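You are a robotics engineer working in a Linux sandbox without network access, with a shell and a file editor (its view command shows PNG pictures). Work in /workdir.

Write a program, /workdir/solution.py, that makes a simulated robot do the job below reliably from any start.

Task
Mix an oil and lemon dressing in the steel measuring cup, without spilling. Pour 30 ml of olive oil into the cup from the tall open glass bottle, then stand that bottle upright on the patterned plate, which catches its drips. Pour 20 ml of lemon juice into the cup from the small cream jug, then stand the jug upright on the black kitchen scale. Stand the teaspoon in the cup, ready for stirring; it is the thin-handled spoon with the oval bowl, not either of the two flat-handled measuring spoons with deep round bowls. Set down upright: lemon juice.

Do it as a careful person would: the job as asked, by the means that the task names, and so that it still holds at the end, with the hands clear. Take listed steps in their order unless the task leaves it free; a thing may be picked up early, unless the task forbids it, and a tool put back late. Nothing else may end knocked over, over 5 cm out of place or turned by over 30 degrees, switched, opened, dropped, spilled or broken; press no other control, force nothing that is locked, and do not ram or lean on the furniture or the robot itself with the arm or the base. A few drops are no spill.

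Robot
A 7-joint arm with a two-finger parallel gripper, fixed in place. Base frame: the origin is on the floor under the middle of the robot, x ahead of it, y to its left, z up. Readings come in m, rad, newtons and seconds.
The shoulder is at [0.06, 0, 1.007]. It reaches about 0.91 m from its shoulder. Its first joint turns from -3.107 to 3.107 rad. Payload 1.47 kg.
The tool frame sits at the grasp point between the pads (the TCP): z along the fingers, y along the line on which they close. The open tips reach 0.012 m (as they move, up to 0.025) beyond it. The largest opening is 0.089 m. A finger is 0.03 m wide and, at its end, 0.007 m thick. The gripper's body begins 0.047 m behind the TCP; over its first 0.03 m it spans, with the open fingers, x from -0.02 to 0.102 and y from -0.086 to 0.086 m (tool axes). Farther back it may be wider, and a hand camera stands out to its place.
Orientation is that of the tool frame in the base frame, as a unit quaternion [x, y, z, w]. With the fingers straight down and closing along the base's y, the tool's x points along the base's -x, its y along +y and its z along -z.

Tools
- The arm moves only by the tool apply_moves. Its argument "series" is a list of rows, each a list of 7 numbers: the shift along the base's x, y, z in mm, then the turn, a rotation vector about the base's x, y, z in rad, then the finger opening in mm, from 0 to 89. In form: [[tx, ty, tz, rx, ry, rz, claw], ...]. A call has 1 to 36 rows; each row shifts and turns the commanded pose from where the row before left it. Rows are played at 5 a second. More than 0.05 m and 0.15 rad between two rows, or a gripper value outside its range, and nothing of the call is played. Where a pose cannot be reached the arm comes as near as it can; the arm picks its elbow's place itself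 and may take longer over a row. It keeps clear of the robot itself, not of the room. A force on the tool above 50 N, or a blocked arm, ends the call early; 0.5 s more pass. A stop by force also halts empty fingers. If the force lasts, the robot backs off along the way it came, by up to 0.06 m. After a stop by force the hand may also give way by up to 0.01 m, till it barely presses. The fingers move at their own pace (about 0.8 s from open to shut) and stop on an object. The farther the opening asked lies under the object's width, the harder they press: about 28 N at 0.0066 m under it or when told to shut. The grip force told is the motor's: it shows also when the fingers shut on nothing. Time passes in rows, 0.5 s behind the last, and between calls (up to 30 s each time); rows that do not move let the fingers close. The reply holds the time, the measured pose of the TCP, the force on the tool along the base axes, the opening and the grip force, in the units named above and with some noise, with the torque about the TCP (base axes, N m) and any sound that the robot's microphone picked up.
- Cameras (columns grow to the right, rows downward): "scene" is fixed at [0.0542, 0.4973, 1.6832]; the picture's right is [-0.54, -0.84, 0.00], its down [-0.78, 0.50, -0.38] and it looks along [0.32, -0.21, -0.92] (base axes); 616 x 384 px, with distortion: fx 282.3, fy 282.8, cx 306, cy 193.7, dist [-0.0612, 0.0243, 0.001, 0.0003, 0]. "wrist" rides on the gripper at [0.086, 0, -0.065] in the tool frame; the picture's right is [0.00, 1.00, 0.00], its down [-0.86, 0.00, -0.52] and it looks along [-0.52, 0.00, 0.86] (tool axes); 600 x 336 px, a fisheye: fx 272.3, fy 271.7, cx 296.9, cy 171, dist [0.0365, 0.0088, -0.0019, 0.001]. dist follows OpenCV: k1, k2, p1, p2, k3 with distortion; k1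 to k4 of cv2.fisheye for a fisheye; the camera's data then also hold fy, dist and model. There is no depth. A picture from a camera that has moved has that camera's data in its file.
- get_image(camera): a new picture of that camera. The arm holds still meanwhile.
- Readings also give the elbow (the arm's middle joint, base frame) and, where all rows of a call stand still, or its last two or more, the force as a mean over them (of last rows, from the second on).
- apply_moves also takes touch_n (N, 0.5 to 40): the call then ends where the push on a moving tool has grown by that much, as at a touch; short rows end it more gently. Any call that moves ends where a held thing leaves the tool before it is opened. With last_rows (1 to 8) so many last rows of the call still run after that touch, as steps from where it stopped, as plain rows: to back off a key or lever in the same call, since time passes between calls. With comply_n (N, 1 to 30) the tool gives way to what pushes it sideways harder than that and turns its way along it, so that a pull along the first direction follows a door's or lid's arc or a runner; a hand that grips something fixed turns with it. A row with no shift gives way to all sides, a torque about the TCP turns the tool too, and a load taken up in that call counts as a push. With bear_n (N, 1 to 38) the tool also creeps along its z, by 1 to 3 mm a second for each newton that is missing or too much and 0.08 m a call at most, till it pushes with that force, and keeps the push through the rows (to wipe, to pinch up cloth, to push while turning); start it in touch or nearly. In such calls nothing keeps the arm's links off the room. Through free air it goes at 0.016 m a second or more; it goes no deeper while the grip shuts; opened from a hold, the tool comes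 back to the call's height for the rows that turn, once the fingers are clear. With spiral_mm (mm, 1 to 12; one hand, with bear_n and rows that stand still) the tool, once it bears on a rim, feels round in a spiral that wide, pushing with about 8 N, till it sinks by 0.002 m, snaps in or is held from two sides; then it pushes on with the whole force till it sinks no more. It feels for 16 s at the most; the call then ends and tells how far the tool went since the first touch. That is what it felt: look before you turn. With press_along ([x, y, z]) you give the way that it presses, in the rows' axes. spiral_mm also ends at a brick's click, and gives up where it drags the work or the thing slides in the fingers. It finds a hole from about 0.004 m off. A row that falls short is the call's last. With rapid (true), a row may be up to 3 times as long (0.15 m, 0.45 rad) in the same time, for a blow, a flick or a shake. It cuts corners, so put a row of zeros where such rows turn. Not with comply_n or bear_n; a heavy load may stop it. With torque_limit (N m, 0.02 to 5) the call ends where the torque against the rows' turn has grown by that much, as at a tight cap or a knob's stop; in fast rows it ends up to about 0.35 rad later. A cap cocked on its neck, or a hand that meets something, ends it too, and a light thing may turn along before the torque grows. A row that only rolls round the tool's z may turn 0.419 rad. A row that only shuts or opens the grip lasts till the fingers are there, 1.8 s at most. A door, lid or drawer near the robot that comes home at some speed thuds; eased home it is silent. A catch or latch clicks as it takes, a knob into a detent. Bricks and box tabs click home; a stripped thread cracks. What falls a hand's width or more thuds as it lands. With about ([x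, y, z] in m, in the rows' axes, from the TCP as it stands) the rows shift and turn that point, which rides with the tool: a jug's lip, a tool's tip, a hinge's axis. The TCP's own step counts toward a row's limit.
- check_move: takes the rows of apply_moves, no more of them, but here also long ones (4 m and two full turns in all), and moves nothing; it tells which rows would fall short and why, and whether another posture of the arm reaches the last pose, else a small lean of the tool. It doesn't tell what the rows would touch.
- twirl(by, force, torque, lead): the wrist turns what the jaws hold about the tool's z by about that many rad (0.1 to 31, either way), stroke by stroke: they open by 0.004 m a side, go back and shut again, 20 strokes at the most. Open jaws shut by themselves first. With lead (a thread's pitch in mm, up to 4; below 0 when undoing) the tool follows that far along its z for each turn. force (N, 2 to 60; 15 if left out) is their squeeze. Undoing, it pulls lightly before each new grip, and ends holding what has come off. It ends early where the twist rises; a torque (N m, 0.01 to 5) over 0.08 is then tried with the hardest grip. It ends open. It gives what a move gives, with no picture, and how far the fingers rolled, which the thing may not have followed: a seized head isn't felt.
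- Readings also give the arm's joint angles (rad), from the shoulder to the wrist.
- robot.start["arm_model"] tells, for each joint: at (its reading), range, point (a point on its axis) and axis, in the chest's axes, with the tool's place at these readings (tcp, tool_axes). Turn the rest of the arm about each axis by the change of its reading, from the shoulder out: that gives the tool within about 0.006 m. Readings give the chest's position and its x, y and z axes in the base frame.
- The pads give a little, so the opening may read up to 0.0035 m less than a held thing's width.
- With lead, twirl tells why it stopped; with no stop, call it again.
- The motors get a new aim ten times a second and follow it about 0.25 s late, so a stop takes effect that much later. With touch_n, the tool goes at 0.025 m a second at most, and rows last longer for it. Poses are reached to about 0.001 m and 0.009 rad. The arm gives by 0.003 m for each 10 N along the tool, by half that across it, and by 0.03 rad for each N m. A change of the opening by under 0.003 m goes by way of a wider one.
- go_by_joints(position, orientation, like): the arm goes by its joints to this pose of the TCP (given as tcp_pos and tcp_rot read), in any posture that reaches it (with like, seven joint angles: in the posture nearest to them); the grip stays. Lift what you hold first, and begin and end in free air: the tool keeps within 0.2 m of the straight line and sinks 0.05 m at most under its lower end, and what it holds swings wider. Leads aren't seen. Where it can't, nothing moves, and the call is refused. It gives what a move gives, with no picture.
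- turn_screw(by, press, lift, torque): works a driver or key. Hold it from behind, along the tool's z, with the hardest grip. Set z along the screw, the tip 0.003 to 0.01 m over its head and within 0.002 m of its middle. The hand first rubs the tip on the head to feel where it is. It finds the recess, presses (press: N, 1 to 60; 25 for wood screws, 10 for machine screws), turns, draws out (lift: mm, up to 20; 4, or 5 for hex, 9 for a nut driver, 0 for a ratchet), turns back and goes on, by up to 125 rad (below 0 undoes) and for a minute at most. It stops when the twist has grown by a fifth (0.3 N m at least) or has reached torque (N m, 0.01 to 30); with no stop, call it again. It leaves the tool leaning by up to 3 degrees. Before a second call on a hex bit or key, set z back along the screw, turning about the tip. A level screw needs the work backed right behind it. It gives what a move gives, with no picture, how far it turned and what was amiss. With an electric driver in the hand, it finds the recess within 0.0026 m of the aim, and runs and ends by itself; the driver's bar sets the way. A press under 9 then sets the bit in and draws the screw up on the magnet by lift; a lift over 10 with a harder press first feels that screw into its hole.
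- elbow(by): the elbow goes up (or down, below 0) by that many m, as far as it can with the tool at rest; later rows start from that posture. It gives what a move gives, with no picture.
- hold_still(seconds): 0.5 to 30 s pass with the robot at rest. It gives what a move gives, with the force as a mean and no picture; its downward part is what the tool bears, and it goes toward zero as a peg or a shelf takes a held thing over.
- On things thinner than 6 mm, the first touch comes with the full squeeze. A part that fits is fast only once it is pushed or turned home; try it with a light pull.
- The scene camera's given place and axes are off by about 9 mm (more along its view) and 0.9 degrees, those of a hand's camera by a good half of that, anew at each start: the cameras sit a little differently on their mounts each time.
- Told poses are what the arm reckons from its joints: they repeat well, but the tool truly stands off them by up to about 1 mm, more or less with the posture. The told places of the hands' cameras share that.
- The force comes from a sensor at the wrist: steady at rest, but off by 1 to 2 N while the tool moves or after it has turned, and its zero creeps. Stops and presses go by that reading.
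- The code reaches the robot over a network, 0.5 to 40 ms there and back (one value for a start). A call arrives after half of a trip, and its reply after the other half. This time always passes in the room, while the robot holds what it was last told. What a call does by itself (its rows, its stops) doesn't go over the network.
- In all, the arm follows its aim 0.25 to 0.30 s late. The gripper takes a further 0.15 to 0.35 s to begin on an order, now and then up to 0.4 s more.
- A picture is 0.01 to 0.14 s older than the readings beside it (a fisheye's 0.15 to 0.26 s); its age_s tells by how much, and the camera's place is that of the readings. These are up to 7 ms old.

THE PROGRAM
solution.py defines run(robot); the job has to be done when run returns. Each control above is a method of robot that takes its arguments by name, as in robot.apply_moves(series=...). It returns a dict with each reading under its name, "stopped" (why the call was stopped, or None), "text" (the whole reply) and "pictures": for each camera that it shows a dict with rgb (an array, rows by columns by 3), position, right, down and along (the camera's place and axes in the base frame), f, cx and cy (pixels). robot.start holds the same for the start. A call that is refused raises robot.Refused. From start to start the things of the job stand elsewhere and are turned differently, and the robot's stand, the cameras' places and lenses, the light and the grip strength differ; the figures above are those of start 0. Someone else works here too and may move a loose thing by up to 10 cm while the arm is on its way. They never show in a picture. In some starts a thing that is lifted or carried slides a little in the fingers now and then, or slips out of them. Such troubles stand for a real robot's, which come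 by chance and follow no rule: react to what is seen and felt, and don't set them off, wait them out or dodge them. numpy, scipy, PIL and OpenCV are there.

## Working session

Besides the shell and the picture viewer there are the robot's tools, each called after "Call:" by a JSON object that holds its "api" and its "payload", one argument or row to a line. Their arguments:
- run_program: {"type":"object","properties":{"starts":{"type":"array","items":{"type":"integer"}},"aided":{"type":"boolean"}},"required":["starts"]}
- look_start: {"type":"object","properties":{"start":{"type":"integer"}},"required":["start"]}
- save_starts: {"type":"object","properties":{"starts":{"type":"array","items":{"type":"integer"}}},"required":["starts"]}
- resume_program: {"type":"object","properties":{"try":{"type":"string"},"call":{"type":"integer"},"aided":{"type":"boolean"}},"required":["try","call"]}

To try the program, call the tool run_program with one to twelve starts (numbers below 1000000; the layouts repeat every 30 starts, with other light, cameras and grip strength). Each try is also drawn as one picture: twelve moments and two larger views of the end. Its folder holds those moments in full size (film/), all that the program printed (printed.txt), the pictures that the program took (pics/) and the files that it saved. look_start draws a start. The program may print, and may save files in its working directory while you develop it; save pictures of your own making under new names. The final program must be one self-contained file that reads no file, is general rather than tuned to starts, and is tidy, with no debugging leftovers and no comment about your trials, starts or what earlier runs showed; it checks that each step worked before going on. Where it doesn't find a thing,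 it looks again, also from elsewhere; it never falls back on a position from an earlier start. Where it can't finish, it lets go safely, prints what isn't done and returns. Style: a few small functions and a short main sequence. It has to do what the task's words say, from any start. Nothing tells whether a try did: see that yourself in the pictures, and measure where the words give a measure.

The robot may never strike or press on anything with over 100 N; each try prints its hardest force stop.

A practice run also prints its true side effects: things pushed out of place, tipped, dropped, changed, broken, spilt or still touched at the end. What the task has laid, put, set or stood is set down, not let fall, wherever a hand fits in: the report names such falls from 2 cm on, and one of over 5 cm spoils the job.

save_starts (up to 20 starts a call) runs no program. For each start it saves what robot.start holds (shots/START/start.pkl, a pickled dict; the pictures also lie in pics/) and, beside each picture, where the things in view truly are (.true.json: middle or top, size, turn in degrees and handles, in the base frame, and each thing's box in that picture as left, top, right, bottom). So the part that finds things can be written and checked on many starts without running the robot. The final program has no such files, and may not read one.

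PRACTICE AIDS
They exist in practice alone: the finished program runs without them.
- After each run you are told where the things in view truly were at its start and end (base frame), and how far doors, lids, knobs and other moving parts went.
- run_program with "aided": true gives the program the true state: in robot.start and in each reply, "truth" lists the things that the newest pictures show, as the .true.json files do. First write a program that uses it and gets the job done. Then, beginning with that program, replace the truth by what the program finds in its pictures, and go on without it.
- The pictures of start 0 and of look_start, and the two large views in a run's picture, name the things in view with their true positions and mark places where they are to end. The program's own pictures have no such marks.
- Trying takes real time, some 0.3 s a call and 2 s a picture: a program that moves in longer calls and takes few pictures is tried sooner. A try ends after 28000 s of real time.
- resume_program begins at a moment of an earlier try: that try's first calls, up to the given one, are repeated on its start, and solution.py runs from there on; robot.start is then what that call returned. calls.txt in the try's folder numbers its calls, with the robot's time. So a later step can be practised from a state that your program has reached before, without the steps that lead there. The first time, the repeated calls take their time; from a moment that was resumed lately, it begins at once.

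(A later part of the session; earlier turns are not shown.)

View /workdir/v/s.png

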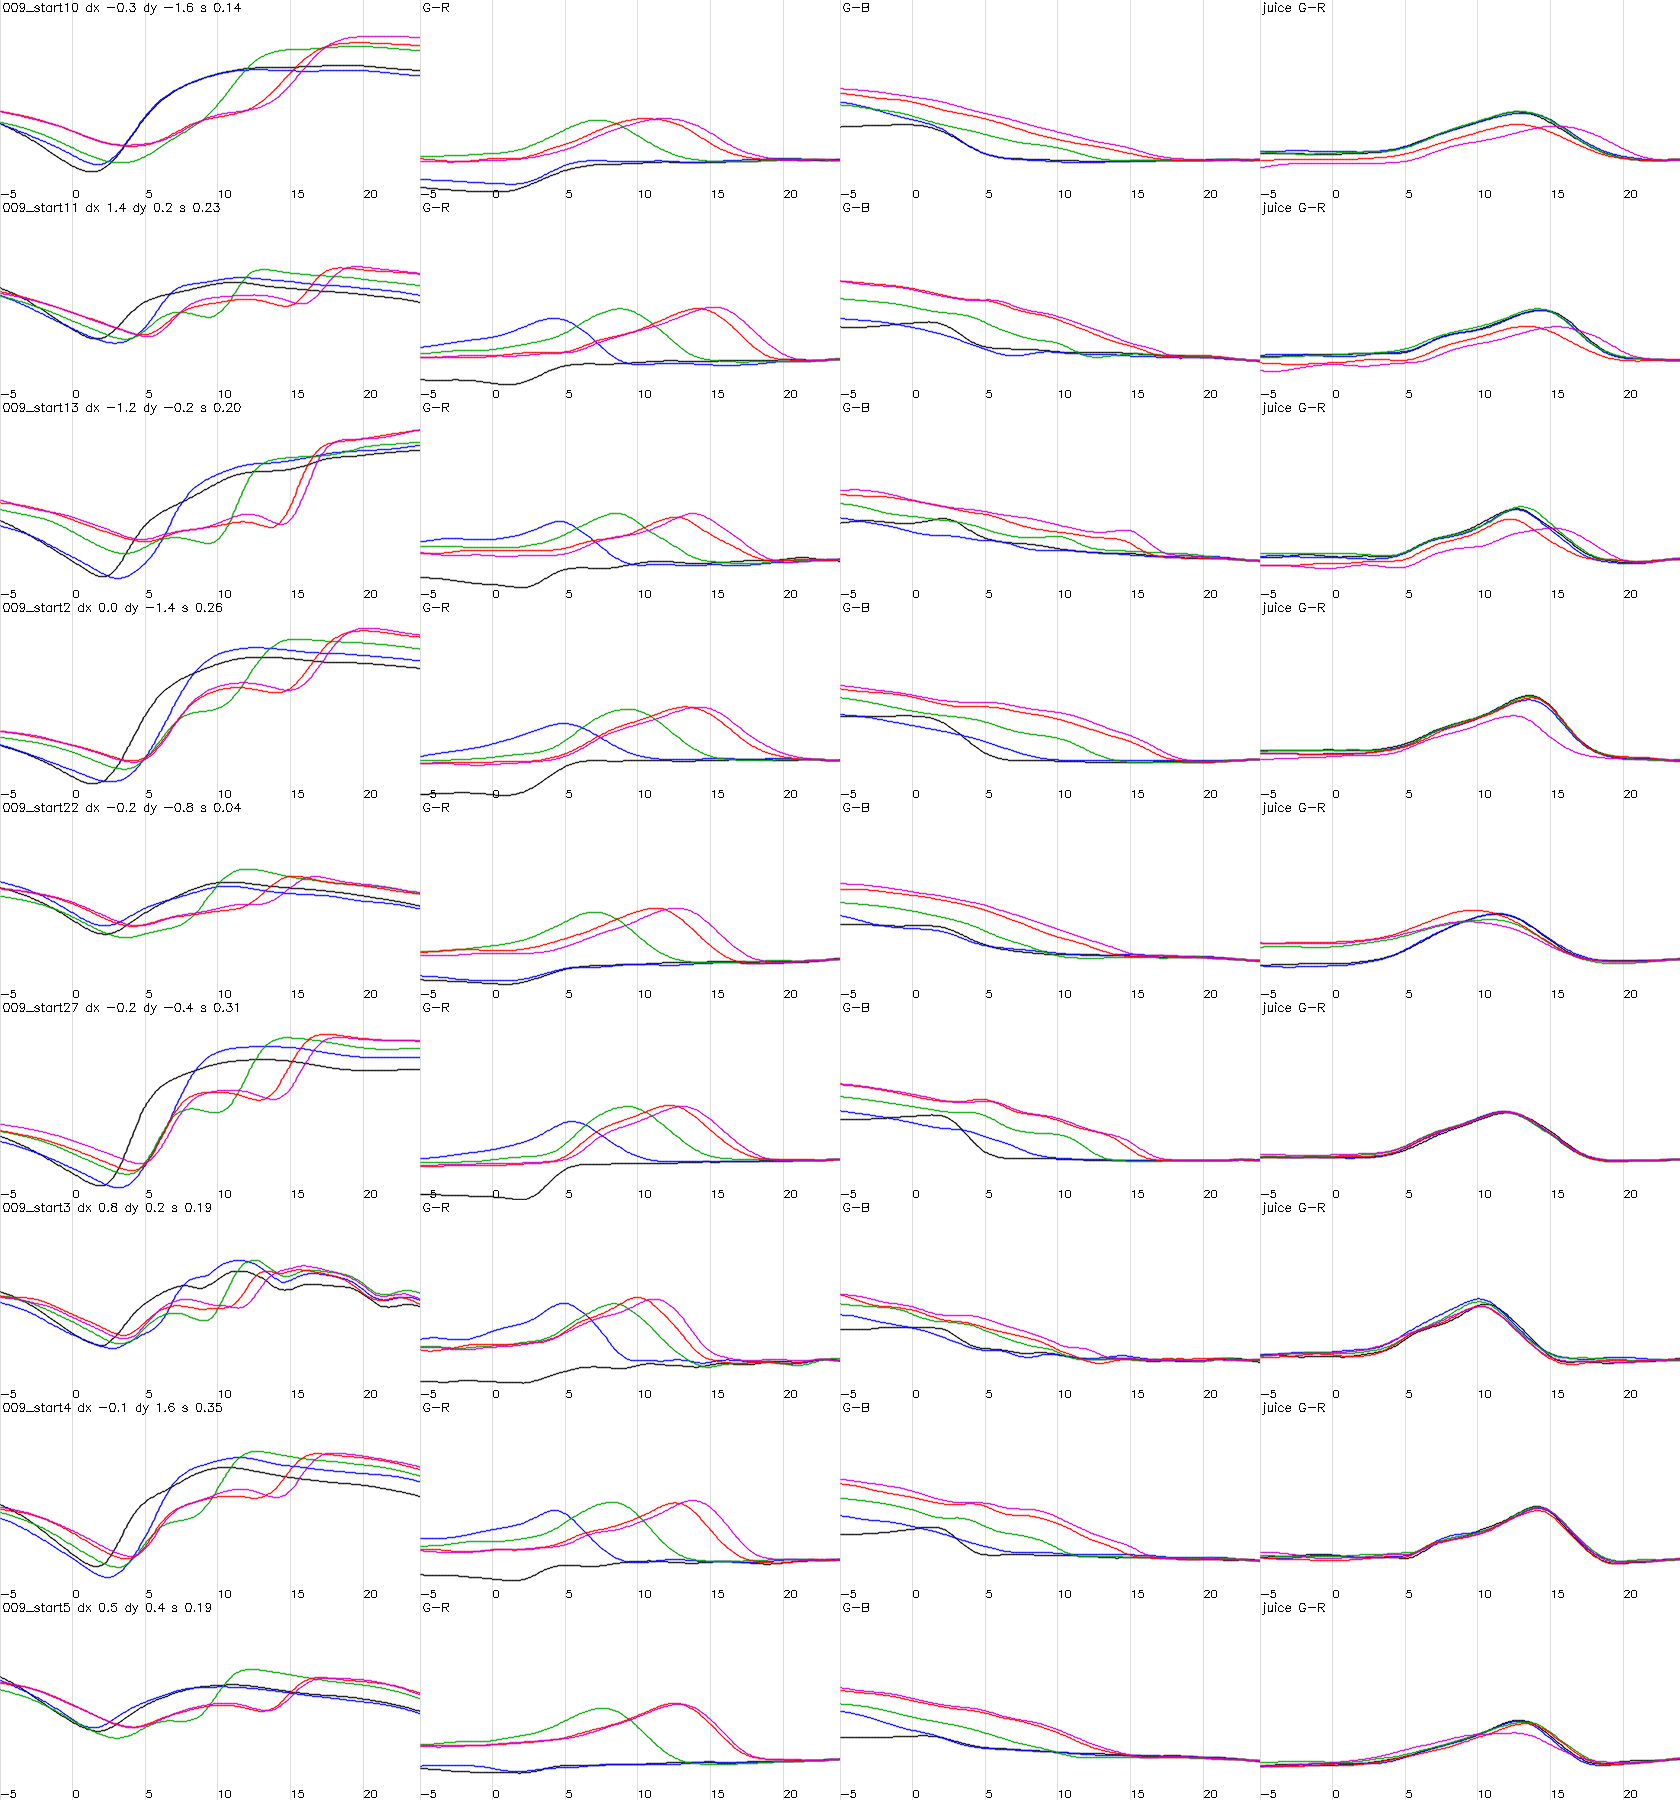

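```bash
cd /workdir && cat mk.sh && wc -l src/*.py && cat src/a_geom.py src/b_see.py
```

```text
cat src/a_geom.py src/b_see.py src/b_things.py src/c_plan.py src/d_arm.py src/e_kitchen.py src/f_task.py "$@"
   83 src/a_geom.py
  160 src/b_see.py
   40 src/b_things.py
  197 src/c_plan.py
   71 src/d_arm.py
  106 src/e_kitchen.py
  250 src/f_task.py
  907 total
"""Mix an oil and lemon dressing in the steel measuring cup.

Things are found by fitting their outlines to the pictures.  Each handling (grasp, carry, pour, set
down) is chosen from many sampled routes, played through on a model of the arm.  The liquids are dosed
in small pours, with the level in the cup measured after each.  Lengths are in m, angles in rad.
"""
import time
from dataclasses import dataclass

import cv2
import numpy as np
from numpy.linalg import inv, norm
from scipy import interpolate, ndimage
from scipy.spatial.transform import Rotation

X, Y, Z = np.eye(3)
DEG = np.pi / 180
COUNTER = 0.9
RNG = np.random.default_rng(0)
uniform = RNG.uniform


class Trouble(Exception):
    """A step could not be done."""


# ---------------------------------------------------------------- poses (4 x 4, singly or in batches)

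def shift(*xyz):
    v = np.stack(np.broadcast_arrays(*xyz), -1) if len(xyz) == 3 else np.asarray(xyz[0], float)
    pose = np.tile(np.eye(4), v.shape[:-1] + (1, 1))
    pose[..., :3, 3] = v
    return pose


def turn(axis, angle=1.0):
    v = np.asarray(axis) * np.asarray(angle, float)[..., None]
    pose = np.tile(np.eye(4), v.shape[:-1] + (1, 1))
    pose[..., :3, :3] = Rotation.from_rotvec(v.reshape(-1, 3)).as_matrix().reshape(v.shape + (3,))
    return pose


def place_of(pose):
    return pose[..., :3, 3]


def carried(pose, points):
    """Points given in the frame of a pose, in the base frame."""
    return points @ np.swapaxes(pose[..., :3, :3], -1, -2) + place_of(pose)[..., None, :]


def carried_balls(pose, balls):
    """The same for balls, which are rows of x, y, z and radius."""
    centres = carried(pose, balls[:, :3])
    return np.concatenate([centres, np.broadcast_to(balls[:, 3:], centres.shape[:-1] + (1,))], -1)


def gap(a, b):
    """Shift and rotation vector that lead from pose a to pose b."""
    rot = b[..., :3, :3] @ np.swapaxes(a[..., :3, :3], -1, -2)
    rotvec = Rotation.from_matrix(rot.reshape(-1, 3, 3)).as_rotvec().reshape(rot.shape[:-1])
    return place_of(b) - place_of(a), rotvec


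def moved(pose, step, rotvec):
    out = turn(rotvec) @ pose
    out[..., :3, 3] = place_of(pose) + step
    return out


def heading(direction):
    return np.arctan2(direction[..., 1], direction[..., 0])


def wrapped(angle):
    return (angle + np.pi) % (2 * np.pi) - np.pi


def pointing(azimuth, pitch):
    """The tool pointing along an azimuth, pitch below level, with its camera on top."""
    return turn(Z, azimuth) @ turn(Y, np.pi / 2 + pitch) @ turn(Z, np.pi)




# ---------------------------------------------------------------- pictures, and outlines fitted to them

BLURS = np.array([0.4, 1, 2, 3.5, 6])


class Picture:
    """A picture of the wrist camera with its geometry, and the directions of its edges as doubled complex
    angles.  What the balls (x, y, z, radius) hide is left out."""

    def __init__(self, data, correction=np.eye(4), balls=()):
        self.data, self.told = data, shift(data["position"])
        self.told[:3, :3] = np.transpose([data["right"], data["down"], data["along"]])
        self.axes, self.position = (self.told @ correction)[:3, :3], place_of(self.told @ correction)
        self.colour = np.log(cv2.GaussianBlur(data["rgb"].astype(np.float32), (0, 0), 0.7) + 12)
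        rows, columns = np.indices(self.colour.shape[:2])
        pixels = columns + 1j * rows
        self.shown = np.abs(pixels - data["cx"] - 1j * data["cy"]) < 1.12 * data["f"]
        for *centre, radius in balls:
            size = 1.1 * data["f"] * np.arcsin(min(1, radius / norm(centre - self.position)))
            self.shown &= np.abs(pixels - self.pixel(np.array(centre))) > size
        slope = (cv2.Scharr(self.colour, -1, 1, 0) + 1j * cv2.Scharr(self.colour, -1, 0, 1)) / 32
        energy = (np.abs(slope) ** 2).sum(2)
        edges = self.shown * (slope ** 2).sum(2) / (energy + 12 * np.median(energy))
        self.edges = [ndimage.gaussian_filter(edges, blur) for blur in BLURS]

    def pixel(self, points):
        """Where points appear, as column + 1j * row."""
        x, y, z = np.moveaxis((points - self.position) @ self.axes, -1, 0)
        k, off = self.data["dist"], np.sqrt(x * x + y * y) + 1e-9
        t = np.arctan2(off, z)
        t2 = np.minimum(t * t, 2)
        scale = t / off * (1 + t2 * (k[0] + t2 * (k[1] + t2 * (k[2] + t2 * k[3]))))
        return self.data["cx"] + self.data["f"] * scale * x + 1j * (self.data["cy"] + self.data["fy"] * scale * y)

    @staticmethod
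    def sample(layer, pixel, order=1):
        return ndimage.map_coordinates(layer, [pixel.imag, pixel.real], order=order)


def spaced(line, spacing):
    """Evenly spaced rows along a line of rows (x, y, z, radius) given in mm, and its direction at each."""
    line = np.array(line, float) / 1000
    ends = np.r_[0, np.cumsum(norm(np.diff(line[:, :3], axis=0), axis=1))]
    curve, along = interpolate.PchipInterpolator(ends, line), np.arange(spacing / 2, ends[-1], spacing)
    return curve(along), curve(along, 1)[:, :3]


def ring(radius, height, thick=0.0, spout=0.0, wide=1.0):
    """A level ring, perhaps drawn out along x to a spout that takes that much of it to either side."""
    angle = np.linspace(-np.pi, np.pi, 73)
    out = np.maximum(0, 1 - np.hypot(angle, 0.1) / wide)
    radius = radius + spout * (out / out.max()) ** 2
    return np.c_[radius * np.cos(angle), radius * np.sin(angle), np.full(73, height), np.full(73, thick)]


def mirrored(line):
    return [line, np.array(line) * (1, -1, 1, 1)]


class Shape:
    """The outline of a thing, in mm: rods along lines, the profile (radius, height) of a round body, and
    lines beside it that are bare of edges.  A search first tries its core, in so many turns, every slack m."""

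    def __init__(self, lines, profile=None, bare=(), spacing=0.002, slack=0.005, core=None, turns=1):
        parts = [spaced(line, spacing) for line in [*lines, *bare]]
        self.rods, self.directions = (np.vstack(part) for part in zip(*parts))
        self.signs = np.concatenate([np.full(len(rods), 1 if k < len(lines) else -1) for k, (rods, _) in enumerate(parts)])
        self.profile, self.slack, self.core, self.turns = np.zeros((3, 0)), slack, core or self, turns
        self.middle = self.rods[:, :3].mean(0)
        if profile:
            radius, height = np.array(profile).T / 1000
            curve, height = interpolate.PchipInterpolator(height, radius), np.linspace(height[0], height[-1], 2000)
            length = height + 0.03 * np.cumsum(np.abs(np.gradient(np.arctan(curve(height, 1)))))
            height = np.interp(np.arange(length[0], length[-1], spacing), length, height)
            self.profile = np.array([height, curve(height), curve(height, 1)])
            self.middle = Z * height.mean()

    def edges(self, poses, eye, every):
        """The outline's points and directions as seen from the eye, and how each of them counts."""
        rods, back = self.rods[::every], poses[:, :3, :3].swapaxes(1, 2)
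        points, directions = carried(poses, rods[:, :3]), self.directions[::every] @ back
        side = np.cross(directions, points - eye)
        points += side * (rods[:, 3] * (-1) ** np.arange(len(rods)) / norm(side, axis=2))[..., None]
        parts = [(points, directions, np.broadcast_to(self.signs[::every], points.shape[:2]))]
        height, radius, slope = self.profile[:, ::every]
        x, y, z = np.einsum("nji,ni->jn", back, eye - place_of(poses))[..., None]
        cosine = (radius + slope * (z - height)) / (np.hypot(x, y) + 1e-9)
        for side in (-1, 1):
            angle = np.arctan2(y, x) + side * np.arccos(np.clip(cosine, -1, 1))
            out = np.stack([np.cos(angle), np.sin(angle), 0 * angle], -1)
            points = carried(poses, out * radius[:, None] + Z * height[:, None])
            parts.append((points, np.cross((out - Z * slope[:, None]) @ back, points - eye), np.abs(cosine) < 1))
        return (np.concatenate(part, 1) for part in zip(*parts))

    def match(self, pictures, poses, slack=0.0, every=1):
        """How well the pictures' edges follow the outline in each pose, give or take the slack: from 0 (by
        chance) to 1."""
        total, count = np.zeros((2, len(poses)))
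        for picture in pictures:
            rays = carried(poses, self.middle[None])[:, 0] - picture.position
            distance = norm(rays, axis=1)
            ahead = np.flatnonzero(rays @ picture.axes[:, 2] > 0.35 * distance)
            for part in np.split(ahead, range(2000, len(ahead), 2000)) if len(ahead) else ():
                points, directions, shows = self.edges(poses[part], picture.position, every)
                pixel = picture.pixel(points)
                way = picture.pixel(points + 1e-4 * directions) - pixel
                blur = np.abs(BLURS - slack * picture.data["f"] / np.median(distance[ahead])).argmin()
                found = picture.sample(picture.edges[blur], pixel, int(blur < 2))
                total[part] -= np.where(shows < 0, np.abs(found), shows * (found * way.conj() / (way + 1e-12)).real).sum(1)
                count[part] += ((shows > 0) & picture.sample(picture.shown, pixel, 0)).sum(1)
        return total / np.maximum(count, 0.5 * ((self.signs > 0).sum() + self.profile.shape[1]) / every * len(pictures) ** 0.6)

    def settle(self, pictures, pose, spread, frame=None, rounds=12):
        """The best matching pose near the given one, and its match.  spread: how far it may be off along
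        x, y and z and in its turns about them, in the given frame or else its own."""
        mean, scatter, weights = np.zeros(6), np.diag(spread), np.linspace(2, 0, 12) / 12
        frame = pose if frame is None else frame
        for left in np.linspace(1, 0, rounds):
            change = mean + RNG.normal(0, 1, (200, len(scatter))) @ scatter
            poses = frame @ turn(change[:, 3:]) @ shift(change[:, :3]) @ inv(frame) @ pose
            match = self.match(pictures, poses, 0.6 * max(spread[:3]) * left ** 3, 3 if left > 0.3 else 1)
            best = change[np.argsort(0.002 * ((change / np.maximum(spread, 1e-9)) ** 2).sum(1) - match)[:12]]
            mean, scatter = weights @ best, (best - mean) * np.sqrt(weights)[:, None]
        return poses[match.argmax()], match.max()

    def search(self, pictures, origin, low, high, avoid=()):
        """The best matching upright pose, and its match.  It lies between two corners (x, y) in the
        frame of the origin, and outside the cylinders to avoid."""
        def best(shape, poses, count, slack, by_turn=1):
            poses = poses[np.argsort(-shape.match(pictures, poses, slack, 5))]
            cells = np.c_[place_of(poses) / (2 * self.slack), by_turn * 2 * heading(poses[:, :3, 0])].round()
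            return poses[np.sort(np.unique(cells, axis=0, return_index=True)[1])[:count]]

        slack = min(self.slack, np.sqrt(np.prod(np.subtract(high, low)) / 8000))
        x, y, spin = np.mgrid[low[0]:high[0]:slack, low[1]:high[1]:slack, :self.turns].reshape(3, -1)
        poses = origin @ shift(x, y, 0) @ turn(Z, (spin + uniform(0, 1, len(x))) * np.pi / self.turns)
        for x, y, radius, top in avoid:
            poses = poses[(norm(place_of(poses)[:, :2] - (x, y), axis=1) > radius) | (origin[2, 3] > top - 0.02)]
        poses = best(self.core, poses, 150, slack, 0)[:, None] @ turn(Z, np.arange(0, 360, 5) * DEG)
        for count, slack in ((100, slack), (25, 0.5 * slack)):
            jitter = RNG.normal(0, 0.7, (50, 3)) * (slack, slack, 15 * slack)
            poses = best(self, poses.reshape(-1, 4, 4), count, slack)[:, None] @ shift(jitter * (1, 1, 0)) @ turn(Z, jitter[:, 2])
        fits = [self.settle(pictures, pose, [0.002, 0.002, 0, 0, 0, 0.04], rounds=8) for pose in best(self, poses.reshape(-1, 4, 4), 4, slack / 2)]
        return max(fits, key=lambda fit: fit[1])


FINGERS = Shape(mirrored([(15, 52.9, -26, 0), (15, 52.9, -5, 0)]) + mirrored([(15, 52, -3, 0), (15, 52, 12.1, 0)])
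                + mirrored([(15, 52, 12.1, 0), (15, 46, 12.1, 0)]) + mirrored([(13, 44.5, 11.8, 0), (-13.9, 44.5, 11.8, 0)])
                + mirrored([(-13.9, 44.5, 11.8, 0), (-13.9, 44.5, -20, 0)]), spacing=0.001)


def mounting(pictures, tool):
    """How the wrist camera stands off its told pose, by where the open fingers appear in its pictures."""
    picture = pictures[0]
    picture.edges = [np.mean(layers, 0) for layers in zip(*(each.edges for each in pictures))]
    poses = tool @ shift(RNG.normal(0, 0.006, (5000, 3)))
    seen, _ = FINGERS.settle([picture], poses[FINGERS.match([picture], poses, 0.001, 3).argmax()], [0.002] * 6, rounds=18)
    return inv(picture.told) @ tool @ inv(seen) @ picture.told
```

```bash
cd /workdir && cat src/b_things.py src/c_plan.py src/d_arm.py
```

```text
def rod(radius, *points):
    """A line through points (x, z)."""
    return [(x, 0, z, radius) for x, z in points]


def frame(left, right, half, height):
    """The four sides of a level oblong."""
    return [[(x, -half, height, 0), (x, half, height, 0)] for x in (left, right)] + mirrored([(left, half, height, 0), (right, half, height, 0)])


SHAPES = dict(
    bottle=Shape([ring(12.6, 245.7, 1), ring(11.4, 267.6)],
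                 [(27, 0), (31.2, 5), (31.2, 166), (29, 175), (24, 185), (18.8, 195), (13.6, 205), (12.5, 215), (12.5, 240)], spacing=0.003),
    cup=Shape([ring(42, 64.8, 0, 5.6, 0.6), rod(1.15, (-43, 60), (-58, 59.4), (-65.4, 54), (-71, 35))], [(23.7, 0), (25.7, 2), (34.6, 31), (40.7, 60)]),
    jug=Shape([ring(29.4, 98.5, 1.1, 7.5, 0.76), rod(5.7, (-32, 84), (-50, 86), (-64, 79), (-71.6, 65), (-66, 48), (-53, 33), (-40, 26))],
              [(28.8, 0), (31.1, 8), (34.8, 20), (37.6, 35), (35, 52), (32.2, 66), (30.4, 80)]),
    plate=Shape([ring(114.6, 20.3), ring(79.4, 14.8), ring(64.9, 4.5)], spacing=0.006, slack=0.008),
    scale=Shape(frame(-108.8, 108.8, 84, 16) + frame(-97.8, -72.9, 30.3, 18), spacing=0.005, slack=0.012, turns=8),
    spoon=Shape([ring(14, 7.4) * (1.6, 1, 1, 1), [(-23, 0, 12.5, 2.3), (-44, 0, 11, 1.8), (-79, 0, 6.9, 3.2), (-115, 0, 3.2, 4.2)]],
                bare=[[(45, 0, 0, 2), (28, 0, 0, 2)], [(-25, 0, 0, 13), (-110, 0, 0, 14)], [(20, 0, 0, 23), (-20, 0, 0, 23)]], spacing=0.001, slack=0.004,
                core=Shape([ring(17, 7)], spacing=0.0012)),
    salt=Shape([ring(42.4, 45, 1.8)], [(40, 0), (43, 4), (43.3, 40)]),
    bowl=Shape([ring(116.3, 91.8)], spacing=0.006, slack=0.008))


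def aiming(pictures, poses):
    """The turn of the wrist camera about the fingertips that makes all pictures agree on where these things are."""
    tips, rows = np.array([0, 0.035, 0.1]), [np.eye(3, 4 + 2 * len(poses)) * 0.05]
    for k, (name, pose) in enumerate(poses.items()):
        for picture in pictures:
            seen, match = SHAPES[name].settle([picture], pose, [0.004, 0.004, 0, 0, 0, 0.015], rounds=9)
            ray = place_of(seen) - picture.position
            moves = np.cross(picture.axes.T, ray - picture.axes @ tips)
            moves -= ray * moves[:, 2:] / ray[2]
            row = np.c_[-moves[:, :2].T, np.eye(2, 2 * len(poses), 2 * k), place_of(seen)[:2] - place_of(pose)[:2]]
            rows.append(row * (match > 0.35) * (ray[2] / norm(ray)) ** 2)
    rows = np.vstack(rows)
    return shift(tips) @ turn(np.linalg.lstsq(rows[:, :-1], rows[:, -1], rcond=None)[0][:3]) @ shift(-tips)
# ---------------------------------------------------------------- a model of the arm, and routes tried on it

SHOULDER = np.array([0.06, 0.0, 1.007])
MAST = (-0.11, 0.175, 0.035, 1.5)            # obstacles are upright cylinders: x, y, radius, top
HEAD = np.array([-0.08, 0.18, 1.55, 0.12])
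OPEN = 0.089
PALM = [(0, y, -0.07, 0.025) for y in (-0.03, 0, 0.03)] + [(0, y, -0.11, 0.036) for y in (-0.017, 0.017)] + [
    (0.089, 0, -0.086, 0.021), (0.055, 0, -0.115, 0.015), (-0.042, 0, -0.104, 0.025), (0, 0, -0.165, 0.045),
    (0, 0, -0.21, 0.043), (0, 0, -0.255, 0.043)]


def hand_balls(opening):
    """Balls (x, y, z, radius) that cover the hand, in the tool frame."""
    y, tip = opening / 2, 0.025 - 1.6 * opening ** 2
    finger = [(x, y + 0.005, tip - back, 0.009) for x in (-0.008, 0.008) for back in (0.008, 0.03)]
    finger += [(0, 0.04 + 0.75 * y, -0.045 - 0.6 * y, 0.013), (0, 0.02 + 0.85 * y, -0.045, 0.013)]
    return np.array(PALM + finger + [(x, -y, z, r) for x, y, z, r in finger])


def clear_of(balls, obstacles):
    """The least distance from the balls of each candidate to the obstacles."""
    x, y, radius, top = np.array(obstacles).T
    side = np.hypot(balls[..., :1] - x, balls[..., 1:2] - y) - radius
    above = balls[..., 2:3] - top
    distance = np.where((side > 0) & (above > 0), np.hypot(side, above), np.maximum(side, above))
    return (distance.min(-1) - balls[..., 3]).min(-1)


def apart(a, b):
    """The least distance between two sets of balls, for each candidate."""
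    return (norm(a[:, :, None, :3] - b[:, None, :, :3], axis=3) - a[:, :, None, 3] - b[:, None, :, 3]).min((1, 2))


class ArmModel:
    """Kinematics and clearances for batches of joint angles."""

    def __init__(self, start):
        told, chest = start["arm_model"], np.array(start["chest position"])
        self.at, (self.low, self.high) = np.array(told["at"]), np.array(told["range"]).T
        self.low[3] = 0.53      # the elbow is never quite stretched
        self.points = np.vstack([told["point"], told["tcp"]]) + chest
        self.axes = np.array(told["axis"]) / norm(told["axis"], axis=1, keepdims=True)
        self.cross = np.cross(np.eye(3), self.axes[:, None])
        self.tool = Rotation.from_matrix(np.transpose(told["tool_axes"])).as_matrix()

    def forward(self, q):
        """The tool's pose, and the joints' places and axes."""
        a = (q - self.at)[..., None, None]
        turns = np.eye(3) + np.sin(a) * self.cross + (1 - np.cos(a)) * (self.cross @ self.cross)
        points, axes, rot = np.empty((len(q), 8, 3)), np.empty((len(q), 7, 3)), np.eye(3)
        points[:, 0] = self.points[0]
        for i in range(7):
            rot = rot @ turns[:, i]
            axes[:, i] = rot @ self.axes[i]
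            points[:, i + 1] = points[:, i] + rot @ (self.points[i + 1] - self.points[i])
        pose = shift(points[:, 7])
        pose[:, :3, :3] = rot @ self.tool
        return pose, points[:, :7], axes

    def reach(self, q, goal, rounds, damping=1e-4):
        """The joints nearest to q that reach the goals, as the robot picks them, and what is left over."""
        for done in range(rounds + 1):
            pose, points, axes = self.forward(q)
            error = np.hstack(gap(pose, goal))
            if done == rounds:
                return q, np.abs(error).max(1)
            jac = np.concatenate([np.cross(axes, place_of(pose)[:, None] - points), axes], 2)
            step = (jac @ np.linalg.solve(jac.swapaxes(1, 2) @ jac + damping * np.eye(6), error[..., None]))[..., 0]
            q = np.clip(q + step / np.maximum(1, 2 * np.abs(step).max(1, keepdims=True)), self.low, self.high)

    def freedom(self, q):
        return np.minimum(q - self.low, self.high - q).min(1)

    def balls(self, q, opening):
        """Balls that cover the upper arm (3), the forearm (4), the wrist (3) and the hand."""
        pose, points, axes = self.forward(q)
        upper = [points[:, 2] - axes[:, 2] * back for back in (0.2, 0.1, 0)]
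        fore = [points[:, 3] - axes[:, 3] * 0.03] + [points[:, 4] - axes[:, 4] * back for back in (0.3, 0.23, 0.16)]
        wrist = [points[:, 4] - axes[:, 4] * 0.09 - axes[:, 5] * 0.04, points[:, 4] - axes[:, 5] * 0.045, points[:, 4]]
        radii = np.tile([0.06, 0.06, 0.06, 0.085, 0.06, 0.055, 0.05, 0.05, 0.052, 0.052], (len(q), 1))
        return np.hstack([np.dstack([np.stack(upper + fore + wrist, 1), radii]), carried_balls(pose, hand_balls(opening))])

    def clearance(self, q, obstacles, opening=OPEN, touching=()):
        """The room left to the obstacles and the robot itself.  The hand may meet the things in touching,
        which the rest of the arm has to keep off."""
        balls = self.balls(q, opening)
        return np.min([clear_of(balls, [MAST, *obstacles]), clear_of(balls[:, :10], [MAST, *touching]),
                       clear_of(balls[:, 5:], [(*SHOULDER[:2], 0.075, 1.075)]), apart(balls, HEAD[None, None]),
                       apart(balls[:, 7:], balls[:, :3]), apart(balls[:, 10:], balls[:, 3:7]) + 0.01], 0)


class Routes:
    """Candidate routes of the hand, extended leg by leg; those that the arm can't follow drop out.
    Whatever array is set as an attribute holds one row for each candidate."""

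    def __init__(self, model, q, **choices):
        self.model = model
        self.first = self.q = q
        self.pose = model.forward(q)[0]
        self.freedom, self.cost = np.ones(len(q)), np.zeros(len(q))
        vars(self).update(choices)

    @classmethod
    def anywhere(cls, model, poses, **choices):
        """Routes that begin at the poses, in whatever posture."""
        seeds = uniform(0.7 * model.low, 0.7 * model.high, (len(poses), 7))
        seeds[:, 0] = heading(place_of(poses) - SHOULDER) + RNG.normal(0, 0.8, len(poses))
        seeds[:, 1:3] *= 0.5
        q, error = model.reach(seeds, poses, 25, 1e-3)
        routes = cls(model, q, **choices)
        routes.pose = poses
        routes.keep((error < 1e-3) & (model.freedom(q) > 0.15))
        return routes

    def __len__(self):
        return len(self.q)

    def keep(self, which):
        vars(self).update({name: rows[which] for name, rows in vars(self).items() if isinstance(rows, np.ndarray)})
        if not len(self):
            raise Trouble("the arm has no clear way")

    def score(self):
        return np.minimum(self.freedom / 0.4, 1) - self.cost

    def branch(self, count):
        """Copy the candidates, the better ones more often, to try different next legs on them."""
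        weight = np.exp(2.5 * (self.score() - self.score().max()))
        self.keep(RNG.choice(len(self), count, p=weight / weight.sum()))
        return count

    def follow(self, name, poses, obstacles, load=None, least=0.008, **hand):
        """Add a leg through the poses.  load: balls of a held thing, whose frame the tool has at self.grip."""
        setattr(self, name, np.stack([np.broadcast_to(pose, self.pose.shape) for pose in poses], 1))
        self.room = np.full(len(self), 0.03)
        for k in range(len(poses)):
            step, rotvec = gap(self.pose, getattr(self, name)[:, k])
            parts = int(max(norm(step, axis=1).max() / 0.03, norm(rotvec, axis=1).max() / 0.15)) + 1
            self.step, self.rotvec = step / parts, rotvec / parts
            for _ in range(parts):
                self.pose = moved(self.pose, self.step, self.rotvec)
                q, error = self.model.reach(self.q, self.pose, 2)
                swing, self.q = np.abs(q - self.q).max(1), q
                allowed = 0.02 + 2.5 * norm(self.rotvec, axis=1) + 10 * norm(self.step, axis=1)
                room = self.model.clearance(q, obstacles, **hand)
                if load is not None:
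                    balls = carried_balls(self.pose @ inv(self.grip), load)
                    room = np.minimum(room, clear_of(balls, [MAST, (*SHOULDER[:2], 0.12, 1.4), *obstacles]))
                self.room, self.freedom = np.minimum(self.room, room), np.minimum(self.freedom, self.model.freedom(q))
                self.cost = self.cost + 0.04 * swing
                self.keep((error < 2e-3) & (swing < allowed) & (room > least) & (self.freedom > 0.08))
        self.cost = self.cost + 20 * (0.03 - self.room)

    def carry(self, name, goals, obstacles, load, **hand):
        """Add a leg that takes an upright held thing to the goals, turning it either way round."""
        begin, count = self.pose @ inv(self.grip), len(self)
        spin = wrapped(heading(goals[:, :3, 0]) - heading(begin[:, :3, 0]))
        spin -= 2 * np.pi * np.sign(spin) * (np.abs(spin) > uniform(1.5, 4, count))
        middle = (place_of(begin) + place_of(goals)) / 2
        middle[:, 2] = np.maximum(begin[:, 2, 3], goals[:, 2, 3]) + uniform(0, 0.1, count)
        middle[:, :2] += (middle - SHOULDER)[:, :2] * uniform(-0.15, 0.35, (count, 1))
        via = shift(middle) @ turn(Z, heading(begin[:, :3, 0]) + spin / 2)
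        self.follow(name, [via @ self.grip, goals @ self.grip], obstacles, load, **hand)

    def best(self, count=1):
        self.keep(np.argsort(-self.score())[:count])
        return self


def joint_line(a, b, step):
    return np.linspace(a, b, int(np.abs(b - a).max() / step) + 2)


def joint_way(model, start, goal, obstacles):
    """Joint angles to pass through on a clear way from start to goal."""
    need = min(0.05, model.clearance(np.array([start, goal]), obstacles).min() - 0.004)

    def free(a, b):
        return model.clearance(joint_line(a, b, 0.05), obstacles).min() >= need

    if free(start, goal):
        return [goal]
    trees = [[start]], [[goal]]
    for attempt in range(1500):
        near = start + (goal - start) * uniform() + RNG.normal(0, 0.25 + attempt / 400, 7)
        via = np.clip(near, model.low + 0.1, model.high - 0.1)
        joined = []
        for tree in trees:
            way = min(tree, key=lambda way: norm(way[-1] - via) + 0.5 * len(way))
            if free(way[-1], via):
                tree.append(way + [via])
                joined.append(way)
        if len(joined) == 2:
            return joined[0][1:] + [via] + joined[1][::-1]
    raise Trouble("the arm has no clear way")


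# ---------------------------------------------------------------- the arm itself

class Arm:
    """Moves the robot and keeps the pose and the opening that it was last told."""

    def __init__(self, robot):
        self.robot, self.reading, self.model = robot, robot.start, ArmModel(robot.start)
        self.pose, self.opening = self.measured(), OPEN

    def measured(self):
        return shift(self.reading["tcp_pos"]) @ turn(Rotation.from_quat(self.reading["tcp_rot"]).as_rotvec())

    def joints(self):
        return np.array(self.reading["joint angles"])

    def play(self, poses, **options):
        """Send one row for each pose.  Tells why the robot stopped early, if it did."""
        for k in range(0, len(poses), 36):
            rows = []
            for pose in poses[k:k + 36]:
                step, rotvec = gap(self.pose, pose)
                rows.append([*(1000 * step).tolist(), *rotvec.tolist(), 1000 * float(self.opening)])
                self.pose = pose
            self.reading = self.robot.apply_moves(series=rows, **options)
            step, rotvec = gap(self.pose, self.measured())
            if self.reading["stopped"] or norm(step) > 0.012 or norm(rotvec) > 0.08:
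                self.pose = self.measured()
                return self.reading["stopped"] or "fell short"
        return None

    def glide(self, poses, speed=0.12, **options):
        """Go through the poses, easing in and out so that nothing sloshes."""
        corners = np.array([self.pose, *poses])
        step, rotvec = gap(corners[:-1], corners[1:])
        length = np.maximum(norm(step, axis=1), 0.25 * norm(rotvec, axis=1)) + 1e-9
        ends = np.r_[0, np.cumsum(length)]
        count = np.arange(int(ends[-1] / (0.2 * speed) + 2 * min(1, ends[-1] / 0.03)) + 1)
        pace = np.minimum(np.minimum(count, count[::-1]) + 1, 3)
        along = np.cumsum(pace) / pace.sum() * ends[-1]
        leg = np.clip(np.searchsorted(ends, along) - 1, 0, len(length) - 1)
        part = ((along - ends[leg]) / length[leg])[:, None]
        return self.play(moved(corners[leg], step[leg] * part, rotvec[leg] * part), **options)

    def go(self, poses, speed=0.12, **options):
        stop = self.glide(poses, speed, **options)
        if stop:
            raise Trouble("the arm stopped: " + stop)

    def width(self):
        return self.reading["gripper_width"]

    def open_to(self, opening):
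        self.opening = opening
        self.play([self.pose] * 3)

    def swing(self, goal, obstacles):
        """Take the empty hand to a posture."""
        for via in joint_way(self.model, self.joints(), goal, obstacles):
            for q in joint_line(self.joints(), via, 0.8)[1:]:
                pose = self.model.forward(q[None])[0][0]
                try:
                    self.reading = self.robot.go_by_joints(position=place_of(pose).tolist(), like=q.tolist(),
                                                           orientation=Rotation.from_matrix(pose[:3, :3]).as_quat().tolist())
                except self.robot.Refused as refusal:
                    raise Trouble(f"the arm would not move: {refusal}")
                self.pose = pose
                if self.reading["stopped"]:
                    self.pose = self.measured()
                    raise Trouble("the arm stopped: " + self.reading["stopped"])
```

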